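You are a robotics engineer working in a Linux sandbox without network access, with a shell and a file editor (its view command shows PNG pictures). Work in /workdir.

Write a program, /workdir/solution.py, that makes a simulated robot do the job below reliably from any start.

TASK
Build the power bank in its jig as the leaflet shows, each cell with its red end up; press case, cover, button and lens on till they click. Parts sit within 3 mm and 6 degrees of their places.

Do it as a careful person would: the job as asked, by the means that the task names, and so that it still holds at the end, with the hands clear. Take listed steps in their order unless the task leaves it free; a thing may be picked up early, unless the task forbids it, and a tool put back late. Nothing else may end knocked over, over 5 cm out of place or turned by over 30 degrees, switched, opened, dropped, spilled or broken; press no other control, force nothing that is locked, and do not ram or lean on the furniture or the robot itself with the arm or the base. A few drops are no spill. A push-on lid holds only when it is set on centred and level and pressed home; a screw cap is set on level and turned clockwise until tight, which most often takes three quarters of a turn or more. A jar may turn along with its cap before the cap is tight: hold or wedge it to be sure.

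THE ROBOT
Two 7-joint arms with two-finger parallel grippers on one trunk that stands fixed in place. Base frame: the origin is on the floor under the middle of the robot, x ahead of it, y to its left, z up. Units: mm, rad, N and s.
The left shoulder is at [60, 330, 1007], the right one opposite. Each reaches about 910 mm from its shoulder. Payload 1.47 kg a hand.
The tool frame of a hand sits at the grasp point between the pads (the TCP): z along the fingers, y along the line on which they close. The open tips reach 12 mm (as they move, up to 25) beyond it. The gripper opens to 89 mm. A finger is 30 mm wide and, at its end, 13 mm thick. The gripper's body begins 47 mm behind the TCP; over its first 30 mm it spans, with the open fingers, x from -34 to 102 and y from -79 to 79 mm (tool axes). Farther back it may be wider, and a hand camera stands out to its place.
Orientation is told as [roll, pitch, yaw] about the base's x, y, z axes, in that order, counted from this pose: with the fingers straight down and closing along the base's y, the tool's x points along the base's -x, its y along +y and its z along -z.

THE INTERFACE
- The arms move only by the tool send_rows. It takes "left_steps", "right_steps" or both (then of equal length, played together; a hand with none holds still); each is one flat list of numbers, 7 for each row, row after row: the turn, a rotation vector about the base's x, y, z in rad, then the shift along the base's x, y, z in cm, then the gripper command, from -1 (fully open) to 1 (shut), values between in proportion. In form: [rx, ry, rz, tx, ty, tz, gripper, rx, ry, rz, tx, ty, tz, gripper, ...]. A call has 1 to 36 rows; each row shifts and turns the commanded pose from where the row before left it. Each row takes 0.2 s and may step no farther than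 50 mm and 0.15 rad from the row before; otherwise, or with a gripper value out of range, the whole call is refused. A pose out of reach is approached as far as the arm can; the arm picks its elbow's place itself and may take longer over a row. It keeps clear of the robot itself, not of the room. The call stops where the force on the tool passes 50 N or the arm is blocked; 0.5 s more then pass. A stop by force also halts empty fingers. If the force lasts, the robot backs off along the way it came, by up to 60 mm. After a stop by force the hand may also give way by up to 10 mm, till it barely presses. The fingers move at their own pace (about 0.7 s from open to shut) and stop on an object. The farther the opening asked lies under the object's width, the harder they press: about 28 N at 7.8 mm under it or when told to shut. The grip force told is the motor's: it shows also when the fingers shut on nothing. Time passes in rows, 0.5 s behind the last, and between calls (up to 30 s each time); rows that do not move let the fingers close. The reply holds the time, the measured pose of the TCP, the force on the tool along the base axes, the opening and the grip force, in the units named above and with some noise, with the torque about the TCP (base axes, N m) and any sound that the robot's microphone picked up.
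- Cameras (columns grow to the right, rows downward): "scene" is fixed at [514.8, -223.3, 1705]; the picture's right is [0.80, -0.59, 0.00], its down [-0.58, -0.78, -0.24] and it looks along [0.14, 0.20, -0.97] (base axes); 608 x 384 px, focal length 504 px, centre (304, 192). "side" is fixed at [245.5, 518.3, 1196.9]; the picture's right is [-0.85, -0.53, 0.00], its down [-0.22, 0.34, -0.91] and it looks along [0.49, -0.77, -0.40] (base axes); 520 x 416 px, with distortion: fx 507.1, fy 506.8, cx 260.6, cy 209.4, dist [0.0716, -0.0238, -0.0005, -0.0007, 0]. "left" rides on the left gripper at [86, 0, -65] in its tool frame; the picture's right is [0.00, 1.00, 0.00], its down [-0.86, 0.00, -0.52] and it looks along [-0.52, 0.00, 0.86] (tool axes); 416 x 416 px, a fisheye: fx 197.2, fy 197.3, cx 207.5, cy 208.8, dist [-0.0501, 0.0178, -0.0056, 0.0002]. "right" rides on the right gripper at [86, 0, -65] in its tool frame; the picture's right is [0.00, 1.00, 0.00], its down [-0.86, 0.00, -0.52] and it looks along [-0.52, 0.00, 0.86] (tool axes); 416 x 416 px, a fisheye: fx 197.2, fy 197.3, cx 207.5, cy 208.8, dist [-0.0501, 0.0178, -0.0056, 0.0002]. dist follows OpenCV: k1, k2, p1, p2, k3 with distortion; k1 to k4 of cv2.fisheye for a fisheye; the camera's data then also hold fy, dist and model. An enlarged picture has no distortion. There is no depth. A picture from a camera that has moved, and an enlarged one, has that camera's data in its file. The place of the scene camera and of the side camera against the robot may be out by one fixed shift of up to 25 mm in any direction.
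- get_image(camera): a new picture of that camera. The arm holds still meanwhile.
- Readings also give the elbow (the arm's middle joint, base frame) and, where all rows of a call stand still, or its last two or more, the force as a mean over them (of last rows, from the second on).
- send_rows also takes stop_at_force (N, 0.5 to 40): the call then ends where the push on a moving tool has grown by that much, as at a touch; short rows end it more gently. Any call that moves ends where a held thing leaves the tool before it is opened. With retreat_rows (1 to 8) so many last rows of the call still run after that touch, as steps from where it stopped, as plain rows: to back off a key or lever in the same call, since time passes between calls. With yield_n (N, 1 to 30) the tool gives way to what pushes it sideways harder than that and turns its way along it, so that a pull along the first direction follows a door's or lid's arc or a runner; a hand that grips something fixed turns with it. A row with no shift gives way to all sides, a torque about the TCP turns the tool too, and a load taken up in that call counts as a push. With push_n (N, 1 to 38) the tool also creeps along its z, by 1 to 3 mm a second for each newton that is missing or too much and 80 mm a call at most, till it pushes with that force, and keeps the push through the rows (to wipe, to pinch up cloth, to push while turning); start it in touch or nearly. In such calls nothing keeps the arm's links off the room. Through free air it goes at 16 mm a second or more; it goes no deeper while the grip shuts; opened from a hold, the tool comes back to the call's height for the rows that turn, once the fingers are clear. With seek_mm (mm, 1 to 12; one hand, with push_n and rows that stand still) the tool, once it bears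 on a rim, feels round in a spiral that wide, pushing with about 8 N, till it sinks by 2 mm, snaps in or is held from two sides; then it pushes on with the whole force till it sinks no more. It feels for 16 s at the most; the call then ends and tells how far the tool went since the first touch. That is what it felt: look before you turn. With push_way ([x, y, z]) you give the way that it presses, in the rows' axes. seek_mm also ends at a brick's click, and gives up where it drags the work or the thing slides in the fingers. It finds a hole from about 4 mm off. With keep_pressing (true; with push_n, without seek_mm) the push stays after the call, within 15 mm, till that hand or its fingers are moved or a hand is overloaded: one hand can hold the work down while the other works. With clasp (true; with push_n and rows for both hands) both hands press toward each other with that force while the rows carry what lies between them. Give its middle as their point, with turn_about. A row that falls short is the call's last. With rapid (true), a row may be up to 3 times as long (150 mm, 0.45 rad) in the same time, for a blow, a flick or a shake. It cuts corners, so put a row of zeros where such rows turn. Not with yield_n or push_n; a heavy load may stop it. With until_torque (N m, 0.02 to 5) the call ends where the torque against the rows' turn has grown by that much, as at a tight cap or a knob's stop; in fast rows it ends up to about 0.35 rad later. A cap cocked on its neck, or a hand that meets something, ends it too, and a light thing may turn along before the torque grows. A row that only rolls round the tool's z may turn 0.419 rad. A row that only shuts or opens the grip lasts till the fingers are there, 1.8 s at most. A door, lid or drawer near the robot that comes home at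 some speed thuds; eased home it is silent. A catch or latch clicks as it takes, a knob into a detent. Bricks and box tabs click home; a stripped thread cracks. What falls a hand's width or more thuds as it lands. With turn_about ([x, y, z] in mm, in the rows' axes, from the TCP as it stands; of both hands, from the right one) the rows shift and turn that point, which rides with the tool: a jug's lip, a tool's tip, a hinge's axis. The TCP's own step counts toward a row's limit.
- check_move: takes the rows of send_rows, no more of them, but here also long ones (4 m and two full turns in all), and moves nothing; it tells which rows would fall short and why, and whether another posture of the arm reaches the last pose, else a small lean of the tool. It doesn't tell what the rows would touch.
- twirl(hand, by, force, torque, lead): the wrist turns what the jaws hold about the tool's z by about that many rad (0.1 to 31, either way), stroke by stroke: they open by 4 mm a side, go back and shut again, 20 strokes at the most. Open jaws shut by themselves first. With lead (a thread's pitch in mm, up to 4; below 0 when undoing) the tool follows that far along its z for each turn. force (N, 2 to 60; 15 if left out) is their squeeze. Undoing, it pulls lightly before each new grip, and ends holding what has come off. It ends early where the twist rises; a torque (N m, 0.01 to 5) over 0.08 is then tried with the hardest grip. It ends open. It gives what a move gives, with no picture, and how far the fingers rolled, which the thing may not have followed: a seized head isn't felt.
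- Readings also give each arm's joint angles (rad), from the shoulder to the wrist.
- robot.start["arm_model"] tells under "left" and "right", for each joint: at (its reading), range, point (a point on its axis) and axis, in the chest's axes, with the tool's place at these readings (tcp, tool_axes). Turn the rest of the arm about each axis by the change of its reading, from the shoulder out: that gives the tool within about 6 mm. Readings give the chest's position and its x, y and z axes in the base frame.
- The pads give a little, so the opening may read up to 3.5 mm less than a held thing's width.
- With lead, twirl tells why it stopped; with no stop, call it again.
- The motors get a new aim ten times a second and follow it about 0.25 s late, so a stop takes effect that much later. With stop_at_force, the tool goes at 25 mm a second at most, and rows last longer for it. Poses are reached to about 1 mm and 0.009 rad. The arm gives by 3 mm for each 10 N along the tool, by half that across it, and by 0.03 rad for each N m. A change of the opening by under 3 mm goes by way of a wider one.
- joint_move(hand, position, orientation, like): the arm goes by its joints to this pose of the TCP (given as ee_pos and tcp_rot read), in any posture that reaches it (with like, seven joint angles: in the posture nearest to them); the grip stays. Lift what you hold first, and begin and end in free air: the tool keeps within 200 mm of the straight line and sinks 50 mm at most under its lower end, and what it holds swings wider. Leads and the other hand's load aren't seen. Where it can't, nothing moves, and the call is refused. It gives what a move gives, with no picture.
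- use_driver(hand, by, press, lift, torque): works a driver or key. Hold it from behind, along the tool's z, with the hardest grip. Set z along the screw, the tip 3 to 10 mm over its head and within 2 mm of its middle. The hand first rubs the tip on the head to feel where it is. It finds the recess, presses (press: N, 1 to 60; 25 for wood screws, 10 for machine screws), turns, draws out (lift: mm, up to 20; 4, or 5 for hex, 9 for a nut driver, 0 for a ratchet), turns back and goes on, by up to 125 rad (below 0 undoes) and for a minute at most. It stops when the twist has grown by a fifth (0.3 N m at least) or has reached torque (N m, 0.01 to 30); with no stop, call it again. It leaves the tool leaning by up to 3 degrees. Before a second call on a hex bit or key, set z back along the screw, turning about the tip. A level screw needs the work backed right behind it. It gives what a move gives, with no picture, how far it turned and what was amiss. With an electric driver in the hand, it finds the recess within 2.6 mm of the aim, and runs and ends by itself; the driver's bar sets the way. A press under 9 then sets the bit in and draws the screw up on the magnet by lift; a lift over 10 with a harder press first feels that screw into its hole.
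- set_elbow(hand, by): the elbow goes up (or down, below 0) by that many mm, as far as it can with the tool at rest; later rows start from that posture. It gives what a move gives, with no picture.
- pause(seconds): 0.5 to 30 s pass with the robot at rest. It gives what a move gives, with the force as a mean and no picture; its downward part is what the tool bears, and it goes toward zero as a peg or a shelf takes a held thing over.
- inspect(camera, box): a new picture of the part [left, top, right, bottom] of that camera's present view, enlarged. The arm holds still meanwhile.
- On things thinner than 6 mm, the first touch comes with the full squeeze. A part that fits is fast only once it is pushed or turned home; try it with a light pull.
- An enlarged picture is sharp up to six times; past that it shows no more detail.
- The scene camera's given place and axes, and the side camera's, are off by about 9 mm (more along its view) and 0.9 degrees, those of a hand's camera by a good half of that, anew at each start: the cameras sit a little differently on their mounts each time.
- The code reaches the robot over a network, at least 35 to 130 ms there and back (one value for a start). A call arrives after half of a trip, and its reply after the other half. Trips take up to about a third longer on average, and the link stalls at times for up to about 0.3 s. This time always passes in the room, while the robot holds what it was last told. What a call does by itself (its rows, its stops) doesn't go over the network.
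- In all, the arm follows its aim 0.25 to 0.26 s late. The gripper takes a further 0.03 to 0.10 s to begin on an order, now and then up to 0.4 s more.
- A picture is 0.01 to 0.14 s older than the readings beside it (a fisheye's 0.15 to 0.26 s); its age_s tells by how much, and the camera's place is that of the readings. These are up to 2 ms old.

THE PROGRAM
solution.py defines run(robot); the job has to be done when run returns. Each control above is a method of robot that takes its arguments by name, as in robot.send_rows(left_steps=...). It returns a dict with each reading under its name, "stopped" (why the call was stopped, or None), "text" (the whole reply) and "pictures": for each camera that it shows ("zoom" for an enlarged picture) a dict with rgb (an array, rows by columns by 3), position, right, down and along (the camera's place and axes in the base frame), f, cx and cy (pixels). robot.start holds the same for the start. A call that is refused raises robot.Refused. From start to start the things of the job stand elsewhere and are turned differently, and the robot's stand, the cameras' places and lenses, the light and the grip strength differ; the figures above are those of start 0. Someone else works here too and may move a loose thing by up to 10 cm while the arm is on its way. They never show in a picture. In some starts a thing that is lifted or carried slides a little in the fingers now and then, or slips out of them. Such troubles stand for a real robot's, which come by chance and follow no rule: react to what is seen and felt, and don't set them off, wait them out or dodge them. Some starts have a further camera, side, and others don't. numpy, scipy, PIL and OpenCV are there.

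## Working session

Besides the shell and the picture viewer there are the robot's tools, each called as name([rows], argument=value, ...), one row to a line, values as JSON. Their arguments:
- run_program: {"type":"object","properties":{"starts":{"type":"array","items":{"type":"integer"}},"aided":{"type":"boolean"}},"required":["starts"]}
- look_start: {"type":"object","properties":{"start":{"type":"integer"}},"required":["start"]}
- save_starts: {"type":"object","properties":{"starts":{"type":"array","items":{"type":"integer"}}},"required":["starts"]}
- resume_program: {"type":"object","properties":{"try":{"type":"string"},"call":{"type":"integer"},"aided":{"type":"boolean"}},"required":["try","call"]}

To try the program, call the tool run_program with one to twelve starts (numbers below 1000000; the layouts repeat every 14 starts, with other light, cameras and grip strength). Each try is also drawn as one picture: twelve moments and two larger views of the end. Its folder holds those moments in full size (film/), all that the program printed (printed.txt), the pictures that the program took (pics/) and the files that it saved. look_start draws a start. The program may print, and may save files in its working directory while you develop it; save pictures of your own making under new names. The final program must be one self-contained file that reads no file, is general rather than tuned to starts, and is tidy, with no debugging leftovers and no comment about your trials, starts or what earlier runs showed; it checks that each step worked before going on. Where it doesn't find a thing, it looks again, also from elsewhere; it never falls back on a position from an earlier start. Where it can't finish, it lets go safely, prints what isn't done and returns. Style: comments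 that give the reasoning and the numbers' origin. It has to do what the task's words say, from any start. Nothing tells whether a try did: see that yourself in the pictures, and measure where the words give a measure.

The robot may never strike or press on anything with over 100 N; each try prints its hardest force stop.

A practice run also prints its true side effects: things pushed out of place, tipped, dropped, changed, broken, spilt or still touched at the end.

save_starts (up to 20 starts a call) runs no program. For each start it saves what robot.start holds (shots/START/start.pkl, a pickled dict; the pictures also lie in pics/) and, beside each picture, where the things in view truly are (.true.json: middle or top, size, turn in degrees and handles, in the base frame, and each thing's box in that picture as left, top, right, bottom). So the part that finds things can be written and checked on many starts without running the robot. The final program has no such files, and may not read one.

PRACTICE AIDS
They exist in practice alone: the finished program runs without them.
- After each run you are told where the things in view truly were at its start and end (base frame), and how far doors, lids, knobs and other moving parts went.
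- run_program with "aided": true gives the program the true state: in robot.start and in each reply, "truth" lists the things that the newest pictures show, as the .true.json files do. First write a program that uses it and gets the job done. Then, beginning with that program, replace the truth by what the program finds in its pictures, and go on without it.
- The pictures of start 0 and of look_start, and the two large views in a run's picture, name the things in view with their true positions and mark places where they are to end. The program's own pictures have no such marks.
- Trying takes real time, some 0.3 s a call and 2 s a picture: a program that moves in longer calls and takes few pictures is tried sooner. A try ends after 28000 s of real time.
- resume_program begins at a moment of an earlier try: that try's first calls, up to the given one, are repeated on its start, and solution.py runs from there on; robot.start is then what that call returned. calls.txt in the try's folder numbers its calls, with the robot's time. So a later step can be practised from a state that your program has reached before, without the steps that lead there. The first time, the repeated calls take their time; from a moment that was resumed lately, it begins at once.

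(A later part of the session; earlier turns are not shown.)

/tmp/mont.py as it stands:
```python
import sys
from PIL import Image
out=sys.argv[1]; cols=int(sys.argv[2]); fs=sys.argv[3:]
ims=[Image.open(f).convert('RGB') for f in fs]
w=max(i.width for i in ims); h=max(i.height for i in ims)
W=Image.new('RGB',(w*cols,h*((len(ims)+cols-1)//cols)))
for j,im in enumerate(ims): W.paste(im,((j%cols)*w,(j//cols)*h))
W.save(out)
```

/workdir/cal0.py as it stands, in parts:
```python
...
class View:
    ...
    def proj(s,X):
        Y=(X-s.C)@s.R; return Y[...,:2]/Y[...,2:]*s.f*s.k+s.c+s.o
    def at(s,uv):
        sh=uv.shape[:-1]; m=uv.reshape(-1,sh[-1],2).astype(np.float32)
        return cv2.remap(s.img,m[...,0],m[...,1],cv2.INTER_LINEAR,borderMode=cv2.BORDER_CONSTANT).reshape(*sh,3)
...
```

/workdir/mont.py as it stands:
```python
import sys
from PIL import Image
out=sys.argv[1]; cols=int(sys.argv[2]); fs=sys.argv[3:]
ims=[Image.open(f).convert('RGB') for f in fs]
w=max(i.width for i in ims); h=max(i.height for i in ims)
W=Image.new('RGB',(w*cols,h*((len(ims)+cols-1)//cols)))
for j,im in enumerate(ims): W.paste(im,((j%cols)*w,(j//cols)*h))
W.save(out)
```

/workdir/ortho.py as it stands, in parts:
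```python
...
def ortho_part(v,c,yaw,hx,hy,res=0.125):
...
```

View /tmp/a.png

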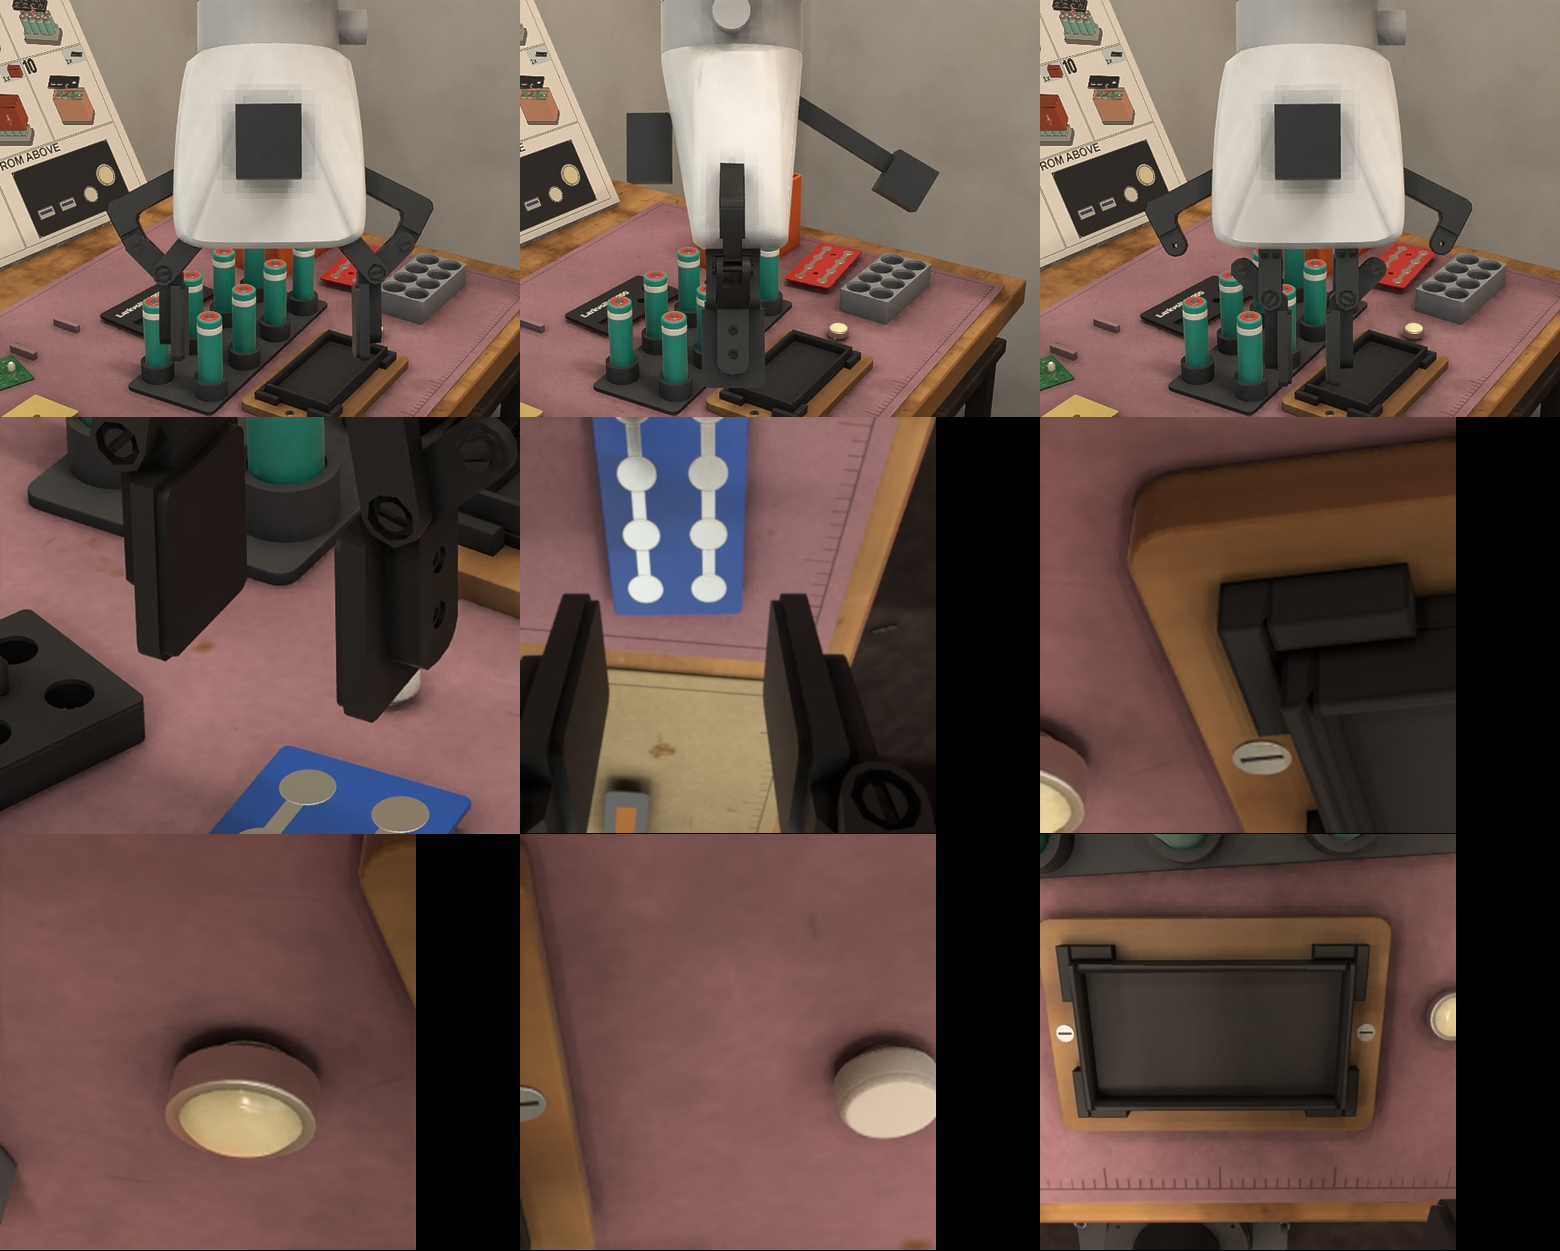

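```bash
cd /workdir
cat > m1.py <<'EOF'
from ortho import *
L={l['name']:l for l in pickle.load(open('runs/008_start0/log.pkl','rb'))}
cal=pickle.load(open('cal_s0.pkl','rb')); cal={'right':cal['brc'],'left':cal['blc']}
V=lambda n: View(L[n]['pic'],cal[L[n]['cam']])
def disc(v,c,r0,r1,cue):
    p=np.array(c,float); ang=np.linspace(0,2*np.pi,48,endpoint=False); d=np.c_[np.cos(ang),np.sin(ang),0*ang]
    rr=np.arange(r0,r1,0.05)
    for it in range(6):
        P=np.log(v.at(v.proj(p+d[:,None]*rr[None,:,None]))+15); f=ndi.gaussian_filter1d(P@np.array(cue),4,axis=1,order=1)
        r=rr[f.argmin(1)]; A=np.c_[d[:,:2],np.ones(48)]; w=np.ones(48)
        for k in range(6):
            x=np.linalg.lstsq(A*w[:,None],r*w,rcond=None)[0]; w=1/(1+((r-A@x)/0.2)**2)
        p=p+[x[0],x[1],0]
    return p,x[2]
def tri(names,c,r0,r1,cue):
    c=np.array(c,float)
    for it in range(3):
        A=np.zeros((3,3)); b=np.zeros(3); rs=[]; D=[]
        for n in names:
            v=V(n); p,r=disc(v,c,r0,r1,cue); d=p-v.C; d/=np.linalg.norm(d); M=np.eye(3)-np.outer(d,d); A+=M; b+=M@v.C; rs.append(r); D.append((M,v.C))
        c=np.linalg.solve(A,b)
    print(names[0],c,np.array(rs),np.array([np.linalg.norm(M@(c-C)) for M,C in D]))
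    return c
if __name__=='__main__':
    s1=tri(['rj1','rj2','rj4','rj0'],[586,-70,745.3],1,7,[0,0,1])
    s2=tri(['rj1','rj2','rj4','rj3'],[586,-184,745.3],1,7,[0,0,1])
    print(np.linalg.norm(s1-s2),(s1+s2)/2,np.degrees(np.arctan2(*(s2-s1)[1::-1])))
    tri(['lens1','lens2','lens3','lens4','lens_low'],[586,-208,745],4,9,[0,1,-1])
    tri(['button0','button1','button2','button4'],[589,-40,745],3,9,[0,1,0])
    c=(s1+s2)/2; yaw=np.degrees(np.arctan2(*(s2-s1)[1::-1]))
    ims=[ortho_part(V(n),np.r_[c[:2],z],yaw,66,42,res=1/6) for n,z in [('rj2',c[2]),('rj4',c[2]),('rj2',756.9),('rj0',756.9)]]
    W=Image.new('RGB',(793*2,505*2))
    for j,im in enumerate(ims): W.paste(im,((j%2)*793,(j//2)*505))
    W.save('/tmp/a.png')
EOF
python3 m1.py
```

```text
rj1 [582.28  -65.145 753.718] [4.899 4.68  5.271 3.724] [2.1   1.039 0.884 2.49 ]
rj1 [ 588.766 -187.826  736.509] [4.523 4.409 4.349 4.841] [1.357 0.246 1.072 0.534]
124.05195321269626 [ 585.523 -126.486  745.114] -86.97401729653475
lens1 [ 586.887 -204.987  748.178] [6.586 6.904 6.254 6.448 6.138] [0.69  2.184 1.765 0.407 1.112]
button0 [589.25  -39.297 751.505] [7.07  5.962 6.811 6.46 ] [4.141 0.821 2.956 2.283]
```

View /tmp/a.png

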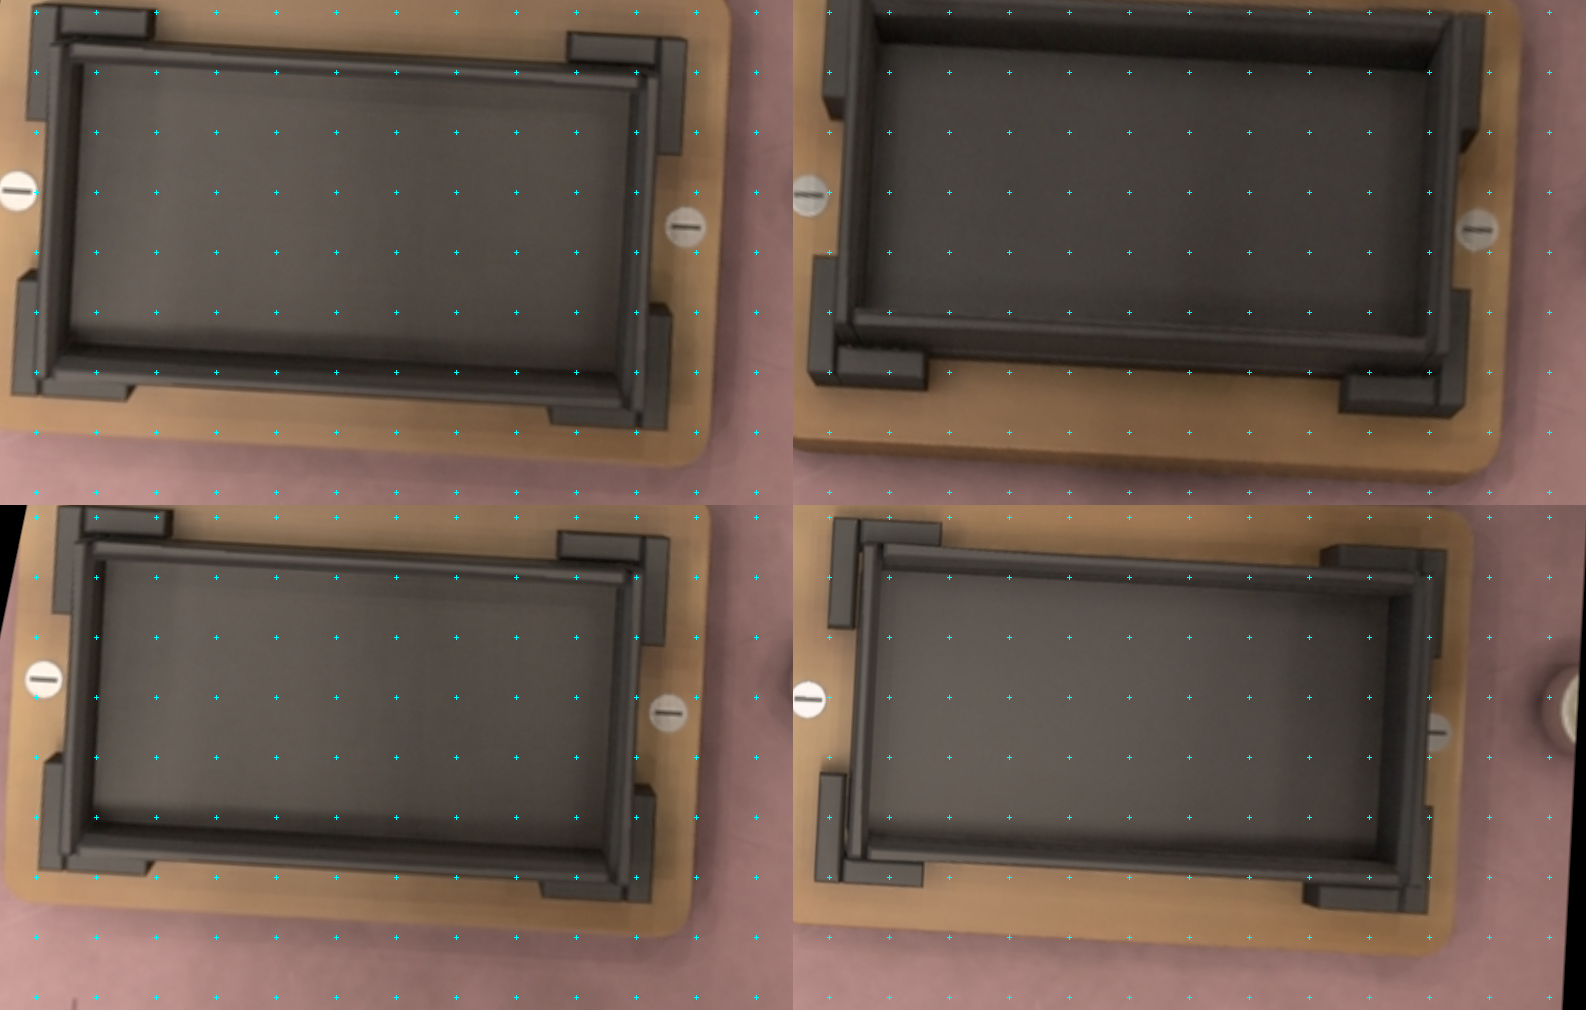

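```bash
cd /workdir; sed -i 's/\[586,-70,745.3\],1,7/[586,-63.5,745.3],1.8,5/; s/\[586,-184,745.3\],1,7/[586,-175,745.3],1.8,5/; s/\[586,-208,745\],4,9/[587,-205,746],5,8/; s/\[589,-40,745\],3,9/[590,-36,745],4,8/' m1.py; python3 m1.py; cd runs/008_start0;  python3 /tmp/mont.py /tmp/b.png 5 lens0.png lens1.png lens2.png lens3.png lens4.png button0.png button1.png button2.png button3.png button4.png; python3 -c "
from PIL import Image
i=Image.open('/tmp/b.png'); i.resize((i.width*6//10,i.height*6//10)).save('/tmp/b.png')"
```

```text
rj1 [588.438 -64.334 745.844] [3.763 3.803 3.356 3.283] [0.565 0.664 0.617 0.81 ]
rj1 [ 588.571 -176.647  745.16 ] [3.849 4.025 3.365 3.239] [0.533 0.753 0.147 1.388]
112.31450639968216 [ 588.504 -120.49   745.502] -89.932196131301
lens1 [ 588.291 -204.638  745.108] [6.517 6.437 6.476 6.46  6.404] [0.444 0.608 0.519 1.178 0.35 ]
button0 [590.169 -34.659 745.634] [5.89  6.21  6.111 6.093] [1.771 1.127 1.247 0.831]
```

View /tmp/a.png

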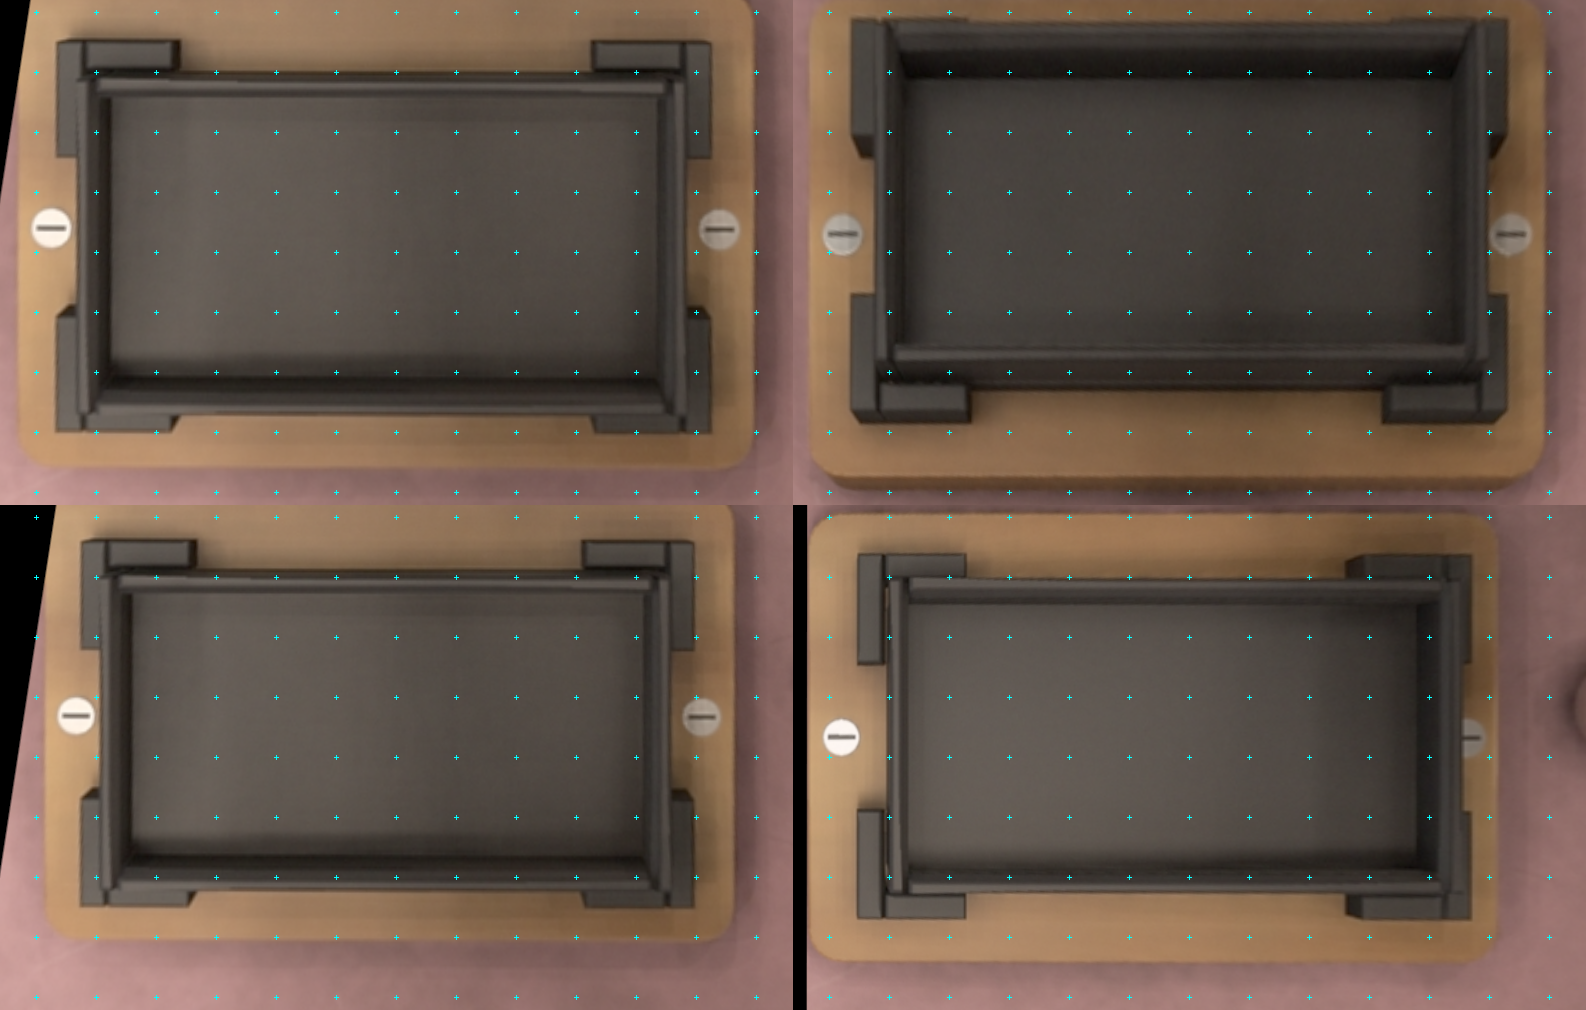

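View /tmp/b.png

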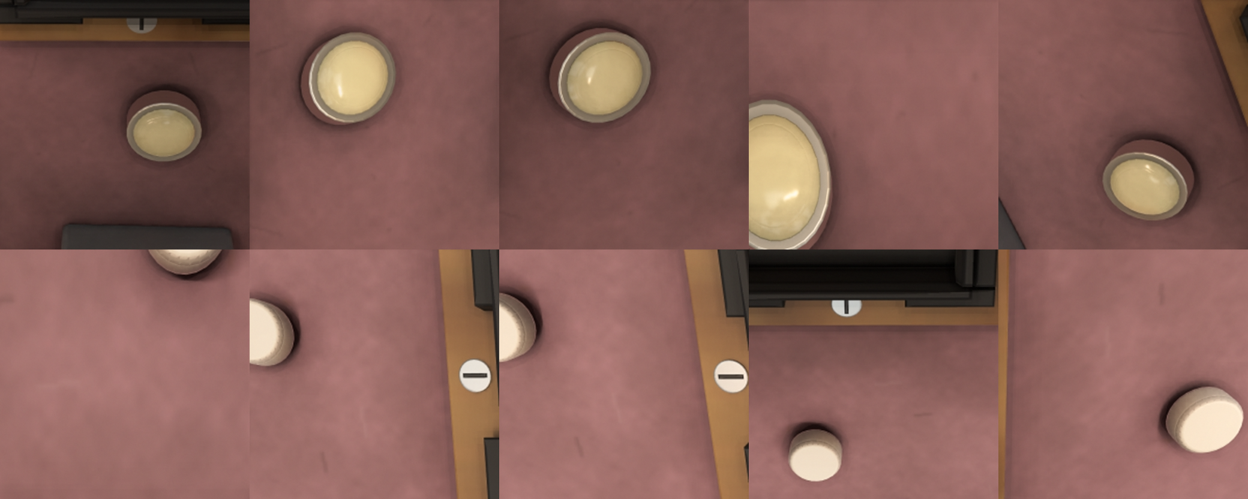

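```bash
cd /workdir
python3 - <<'EOF'
import pickle,numpy as np
from scipy.spatial.transform import Rotation as Rot
np.set_printoptions(precision=4,suppress=True)
for h in('left','right'):
    P=[];Q=[]
    for l in pickle.load(open('/workdir/runs/006_start0/log.pkl','rb'))+pickle.load(open('/workdir/runs/008_start0/log.pkl','rb')):
        if l['cam']==h and not l['name'].startswith(('a','small')):
            p,R=l['pose']; c=l['pic']; P.append(R.T@(c['position']-p)); Q.append(R.T@np.c_[c['right'],c['down'],c['along']])
    print(h,len(P),np.mean(P,0),np.std(P,0)); print(np.mean(Q,0).T)
for i in (0,1,5,9):
    s=pickle.load(open(f'/workdir/shots/{i}/start.pkl','rb')); c=s['pictures']['left']; print({k:c[k] for k in('f','cx','cy','dist')},c['rgb'].shape,c['position']-np.array(s['left_ee_pos']),c['along'],s['arm_model']['left']['point'][0])
EOF
```

```text
left 13 [ 86.1561   0.2356 -64.0063] [0.4281 0.3402 0.16  ]
[[ 0.0004  1.     -0.0005]
 [-0.8564  0.0001 -0.5163]
 [-0.5163  0.0007  0.8564]]
right 30 [ 86.2664  -0.0613 -64.6313] [0.1864 0.2515 0.1234]
[[ 0.0002  1.     -0.0003]
 [-0.8558  0.     -0.5173]
 [-0.5173  0.0003  0.8558]]
{'f': 197.2, 'cx': 207.5, 'cy': 208.8, 'dist': array([-0.0501,  0.0178, -0.0056,  0.0002])} (416, 416, 3) [-86.6   0.   63.8] [ 0.5167 -0.0022 -0.8561] [60.0, 330.0, 0.0]
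{'f': 197.2, 'cx': 207.5, 'cy': 208.8, 'dist': array([-0.0501,  0.0178, -0.0056,  0.0002])} (416, 416, 3) [-86.8  -0.6  63.8] [ 0.5174  0.0012 -0.8558] [60.0, 330.0, 0.0]
{'f': 197.2, 'cx': 207.5, 'cy': 208.8, 'dist': array([-0.0501,  0.0178, -0.0056,  0.0002])} (416, 416, 3) [-88.8   0.1  61.6] [ 0.5164 -0.0008 -0.8563] [60.0, 330.0, 0.0]
{'f': 197.2, 'cx': 207.5, 'cy': 208.8, 'dist': array([-0.0501,  0.0178, -0.0056,  0.0002])} (416, 416, 3) [-85.8  -0.4  63.6] [ 0.5175 -0.0003 -0.8556] [60.0, 330.0, 0.0]
```

```bash
cd /workdir; ls -la; cat dev0.py
```

```text
total 64
drwxr-xr-x  6 agent agent 4096 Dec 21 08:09 .
drwxr-xr-x 22 root  root  4096 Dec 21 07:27 ..
-rw-r--r--  1 agent agent 3555 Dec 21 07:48 cal0.py
-rw-r--r--  1 agent agent 1473 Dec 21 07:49 cal1.py
-rw-r--r--  1 agent agent  458 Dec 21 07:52 cal_s0.pkl
-rw-r--r--  1 agent agent 2676 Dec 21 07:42 dev0.py
-rw-r--r--  1 agent agent 1922 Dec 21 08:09 m1.py
-rw-r--r--  1 agent agent  327 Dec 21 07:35 mont.py
-rw-r--r--  1 agent agent 1227 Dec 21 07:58 ortho.py
drwxr-xr-x  2 agent agent 4096 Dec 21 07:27 pics
drwxr-xr-x  9 agent agent 4096 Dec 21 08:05 runs
drwxr-xr-x 16 agent agent 4096 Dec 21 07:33 shots
-rw-r--r--  1 agent agent 4766 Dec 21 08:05 solution.py
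drwxr-xr-x  3 agent agent 4096 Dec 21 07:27 start0
import numpy as np, pickle, time
from scipy.spatial.transform import Rotation as Rot
from PIL import Image
R0=np.diag([-1.,1,-1])
def rpy2R(r): return Rot.from_euler('xyz',r).as_matrix()@R0
MOUNT_P=np.array([86,0,-65.]); a_=np.arctan2(0.5167,0.8561)
MOUNT_R=np.array([[0,1,0],[-np.cos(a_),0,-np.sin(a_)],[-np.sin(a_),0,np.cos(a_)]]).T
def fish(pic,Xc):
    r=np.hypot(Xc[:,0],Xc[:,1]); th=np.arctan2(r,Xc[:,2]); k=pic['dist']
    d=th*(1+k[0]*th**2+k[1]*th**4+k[2]*th**6+k[3]*th**8)/np.maximum(r,1e-9)
    return np.c_[pic['f']*Xc[:,0]*d+pic['cx'],pic['fy']*Xc[:,1]*d+pic['cy']]
class A:
    def __init__(s,robot):
        s.r=robot; s.last=robot.start; s.g={'left':-1,'right':-1}; s.log=[]
        s.cmd={h:s.pose(h) for h in s.g}
        s.fe=dict(f=197.2,fy=197.3,cx=207.5,cy=208.8,dist=[-0.0501,0.0178,-0.0056,0.0002])
    def pose(s,h): return np.array(s.last[h+'_ee_pos']), rpy2R(s.last[h+'_tcp_rot'])
    def go(s,h,p,R=None,g=None,step=40,still=1,**kw):
        p0,Ra=s.cmd[h]; p=np.array(p,float)
        if R is None: R=Ra
        if g is not None: s.g[h]=g
        rv=Rot.from_matrix(R@Ra.T).as_rotvec(); d=np.array(p)-p0
        n=int(max(1,np.ceil(np.linalg.norm(d)/step),np.ceil(np.linalg.norm(rv)/0.14)))
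        rows=[*(rv/n),*(d/n/10),s.g[h]]*n+[0,0,0,0,0,0,s.g[h]]*still
        t=time.time()
        s.last=s.r.send_rows(**{h+'_steps':[float(v) for v in rows]},**kw)
        p1,R1=s.pose(h)
        e=np.linalg.norm(p1-p); er=np.linalg.norm(Rot.from_matrix(R1@R.T).as_rotvec())
        s.cmd[h]=(p,R) if e<2.5 and er<0.02 and not s.last['stopped'] else (p1,R1)
        print(h,'at',p1,'err',np.round(p1-p,1),'%.3f'%er,'q',s.last[h+'_joint angles'],'F',s.last[h+'_force'],'w',s.last[h+'_opening'],'stop',s.last['stopped'],'t',s.last['time'])
        return s.last
    def zoom(s,cam,box,name):
        r=s.r.inspect(camera=cam,box=[float(v) for v in box]); p=r['pictures']['zoom']
        Image.fromarray(p['rgb']).save(name+'.png')
        s.log.append(dict(name=name,cam=cam,pic=p,pose=s.pose(cam) if cam in s.g else None,last={k:v for k,v in s.last.items() if k not in('pictures','arm_model')}))
        pickle.dump(s.log,open('log.pkl','wb'))
        return r
    def look(s,h,c,half,name):
        p,R=s.pose(h); C=p+R@MOUNT_P; Rc=R@MOUNT_R
        X=np.array(c)+np.array([[i,j,k] for i in(-1,1) for j in (-1,1) for k in (-1,1)])*half
        uv=fish(s.fe,(X-C)@Rc); lo=np.clip(uv.min(0),0,415); hi=np.clip(uv.max(0),0,415)
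        return s.zoom(h,[*lo,*hi],name)
def ori(yaw,tilt=0,roll=0):
    return Rot.from_euler('z',np.radians(yaw)).as_matrix()@Rot.from_euler('y',-np.radians(tilt)).as_matrix()@Rot.from_euler('x',np.radians(roll)).as_matrix()@R0
```

```bash
cd /workdir; cat cal0.py; cat cal1.py; cat ortho.py; ls runs shots; ls shots/0 shots/0/pics
```

```text
import numpy as np, pickle, cv2
from scipy.spatial.transform import Rotation as Rot
from scipy.optimize import least_squares
from scipy import ndimage as ndi
np.set_printoptions(precision=3,suppress=True,linewidth=160)
class View:
    def __init__(s,pic,corr=np.zeros(6)):
        s.img=pic['rgb'].astype(np.float32); s.f=pic['f']; s.c=np.array([pic['cx'],pic['cy']])
        R=np.c_[pic['right'],pic['down'],pic['along']]; u,_,vt=np.linalg.svd(R); s.R0=u@vt; s.C0=np.array(pic['position'],float); s.set(corr)
    def set(s,c):
        s.R=s.R0@Rot.from_rotvec(c[3:6]).as_matrix(); s.C=s.C0+s.R0@c[:3]
        s.k=1+(c[6] if len(c)>6 else 0); s.o=(c[7] if len(c)>7 else 0)
    def proj(s,X):
        Y=(X-s.C)@s.R; return Y[...,:2]/Y[...,2:]*s.f*s.k+s.c+s.o
    def at(s,uv):
        sh=uv.shape[:-1]; m=uv.reshape(-1,sh[-1],2).astype(np.float32)
        return cv2.remap(s.img,m[...,0],m[...,1],cv2.INTER_LINEAR,borderMode=cv2.BORDER_CONSTANT).reshape(*sh,3)
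    def ortho(s,c,hx,hy,res):
        gx,gy=np.meshgrid(np.arange(hx,-hx-1e-6,-res),np.arange(hy,-hy-1e-6,-res),indexing='ij')
        X=np.stack([gx+c[0],gy+c[1],0*gx+c[2]],-1)
        return s.at(s.proj(X)),X
def ring(v,c,rad=16):
    im,X=v.ortho(c,rad,rad,0.2)
    red=(im[...,0]-im[...,1])/(im[...,0]+im[...,1]+1)
    m=ndi.binary_fill_holes(red>0.35); lab,n=ndi.label(m)
    best=None
    for i in range(1,n+1):
        A=(lab==i); a=A.sum()*0.04
        if 100<a<220:
            p=X[A].mean(0)
            if best is None or np.linalg.norm(p-c)<np.linalg.norm(best-c): best=p
    if best is None: return None
    p=best; ang=np.linspace(0,2*np.pi,48,endpoint=False); d=np.c_[np.cos(ang),np.sin(ang),0*ang]
    rr=np.arange(5.5,8.5,0.05)
    for it in range(2):
        P=v.at(v.proj(p+d[:,None]*rr[None,:,None])); f=ndi.gaussian_filter1d(P[...,0]-P[...,1],4,axis=1,order=1)
        r=rr[f.argmin(1)]
        A=np.c_[d[:,:2],np.ones(48)]; x=np.linalg.lstsq(A,r,rcond=None)[0]; p=p+[x[0],x[1],0]
    return p,x[2],np.std(r-A@x)
if __name__=='__main__':
    L=pickle.load(open('runs/005_start0/log.pkl','rb'))
    cells=np.array([(707, -58), (710, -108), (712, -157), (715, -207), (659, -60), (662, -110), (665, -160), (667, -210)],float)
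    cells=np.c_[cells,np.full(8,806.)]
    out={}
    for pre in ('rc','lc'):
        Vs=[View(l['pic']) for l in L if l['name'].startswith(pre)]
        X=cells.copy(); c=np.zeros(6)
        for it in range(2):
            obs=[]
            for i,v in enumerate(Vs):
                for j in range(8):
                    r=ring(v,X[j])
                    if r and r[2]<0.15: obs.append((i,j,v.proj(r[0]),r[1]))
            def res(x,nc):
                for v in Vs: v.set(x[:nc])
                P=x[nc:].reshape(8,3)
                return np.concatenate([(Vs[i].proj(P[j])-uv)*np.linalg.norm(P[j]-Vs[i].C)/Vs[i].f for i,j,uv,_ in obs])
            for nc in ((8,7,6) if it else (6,)):
                s=least_squares(res,np.r_[np.zeros(nc),X.ravel()],args=(nc,),x_scale='jac')
                e=res(s.x,nc).reshape(-1,2); print(pre,len(obs),'nc',nc,'rms mm',e.std(),s.x[:3],s.x[3:nc]*1000,'z',s.x[nc:].reshape(8,3)[:,2].mean())
            c=s.x[:6]; X=s.x[6:].reshape(8,3)
        print(X.T); print('rad',np.median([o[3] for o in obs]))
        ii=np.array([o[0] for o in obs])
        print(np.array([e[ii==i].mean(0) for i in range(len(Vs))]).T)
        print(np.linalg.norm(X[0]-X[3]),np.linalg.norm(X[4]-X[7]),np.linalg.norm(X[:4]-X[4:],axis=1))
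        out['right' if pre=='rc' else 'left']=c
    pickle.dump(out,open('cal_s0.pkl','wb'))
import sys
from cal0 import *
L=pickle.load(open(sys.argv[1]+'/log.pkl','rb'))
cells=np.array([(707, -58), (710, -108), (712, -157), (715, -207), (659, -60), (662, -110), (665, -160), (667, -210)],float)
cells=np.c_[cells,np.full(8,806.)]
out={}
for pre in (('arc',),('brc',),('brc','small'),('alc',),('blc',)):
    Vs=[View(l['pic']) for l in L if l['name'].startswith(pre)]
    X=cells.copy(); c=np.zeros(6)
    for it in range(2):
        obs=[]
        for i,v in enumerate(Vs):
            for j in range(8):
                r=ring(v,X[j])
                if r and r[2]<0.15: obs.append((i,j,v.proj(r[0]),r[1]))
        def res(x,nc):
            for v in Vs: v.set(x[:nc])
            P=x[nc:].reshape(8,3)
            return np.concatenate([(Vs[i].proj(P[j])-uv)*np.linalg.norm(P[j]-Vs[i].C)/Vs[i].f for i,j,uv,_ in obs])
        for nc in ((8,7,6) if it else (6,)):
            s=least_squares(res,np.r_[np.zeros(nc),X.ravel()],args=(nc,),x_scale='jac')
            e=res(s.x,nc).reshape(-1,2)
            if it: print(pre,len(obs),'nc',nc,'rms mm %.3f'%e.std(),s.x[:3],s.x[3:nc]*1000,'mean',s.x[nc:].reshape(8,3).mean(0))
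        c=s.x[:6]; X=s.x[6:].reshape(8,3)
    ii=np.array([o[0] for o in obs])
    print(np.round(np.array([e[ii==i].mean(0) if (ii==i).any() else [9,9] for i in range(len(Vs))]).T,2))
    print(np.linalg.norm(X[0]-X[3]),np.linalg.norm(X[4]-X[7]),np.linalg.norm(X[:4]-X[4:],axis=1))
    out[pre[0]]=c
pickle.dump(out,open('cal_s0.pkl','wb'))
from cal0 import *
from PIL import Image, ImageDraw
def ortho_part(v,c,yaw,hx,hy,res=0.125):
    gx,gy=np.meshgrid(np.arange(-hx,hx+1e-6,res),np.arange(hy,-hy-1e-6,-res))
    R=Rot.from_euler('z',yaw,degrees=True).as_matrix()
    X=np.stack([gx,gy,0*gx],-1)@R.T+c
    im=v.at(v.proj(X)); im=255*(im/255)**0.7
    I=Image.fromarray(im.clip(0,255).astype(np.uint8)); d=ImageDraw.Draw(I)
    for x in range(-int(hx//10)*10,int(hx)+1,10):
        for y in range(-int(hy//10)*10,int(hy)+1,10):
            u,w=(x+hx)/res,(hy-y)/res; d.line([u-2,w,u+2,w],fill=(0,255,255)); d.line([u,w-2,u,w+2],fill=(0,255,255))
    return I
if __name__=='__main__':
    L={l['name']:l for l in pickle.load(open('runs/005_start0/log.pkl','rb'))}
    cal=pickle.load(open('cal_s0.pkl','rb')); cal={'right':cal['brc'],'left':cal['blc']}
    V=lambda n: View(L[n]['pic'],cal[L[n]['cam']])
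    ims=[ortho_part(V(n),np.array(c),y,50,30) for n,c,y in [('board1',[825,23,739],-112),('cover0',[777,-152,743],-95),('red0',[663,-306,746],-85),('black0',[672,61,749],-107),('grey2',[593,-289,759],-92),('blue0',[573,61,746],-84)]]
    W=Image.new('RGB',(801*2,481*3))
    for j,im in enumerate(ims): W.paste(im,((j%2)*801,(j//2)*481))
    W.save('/tmp/a.png')
runs:
002_start0
003_start0
004_start0
005_start0
006_start0
007_start0
008_start0

shots:
0
1
10
11
12
13
2
3
4
5
6
7
8
9
shots/0:
pics
start.pkl

shots/0/pics:
000_left.json
000_left.png
000_left.true.json
000_right.json
000_right.png
000_right.true.json
000_scene.json
000_scene.png
000_scene.true.json
000_side.json
000_side.png
000_side.true.json
```

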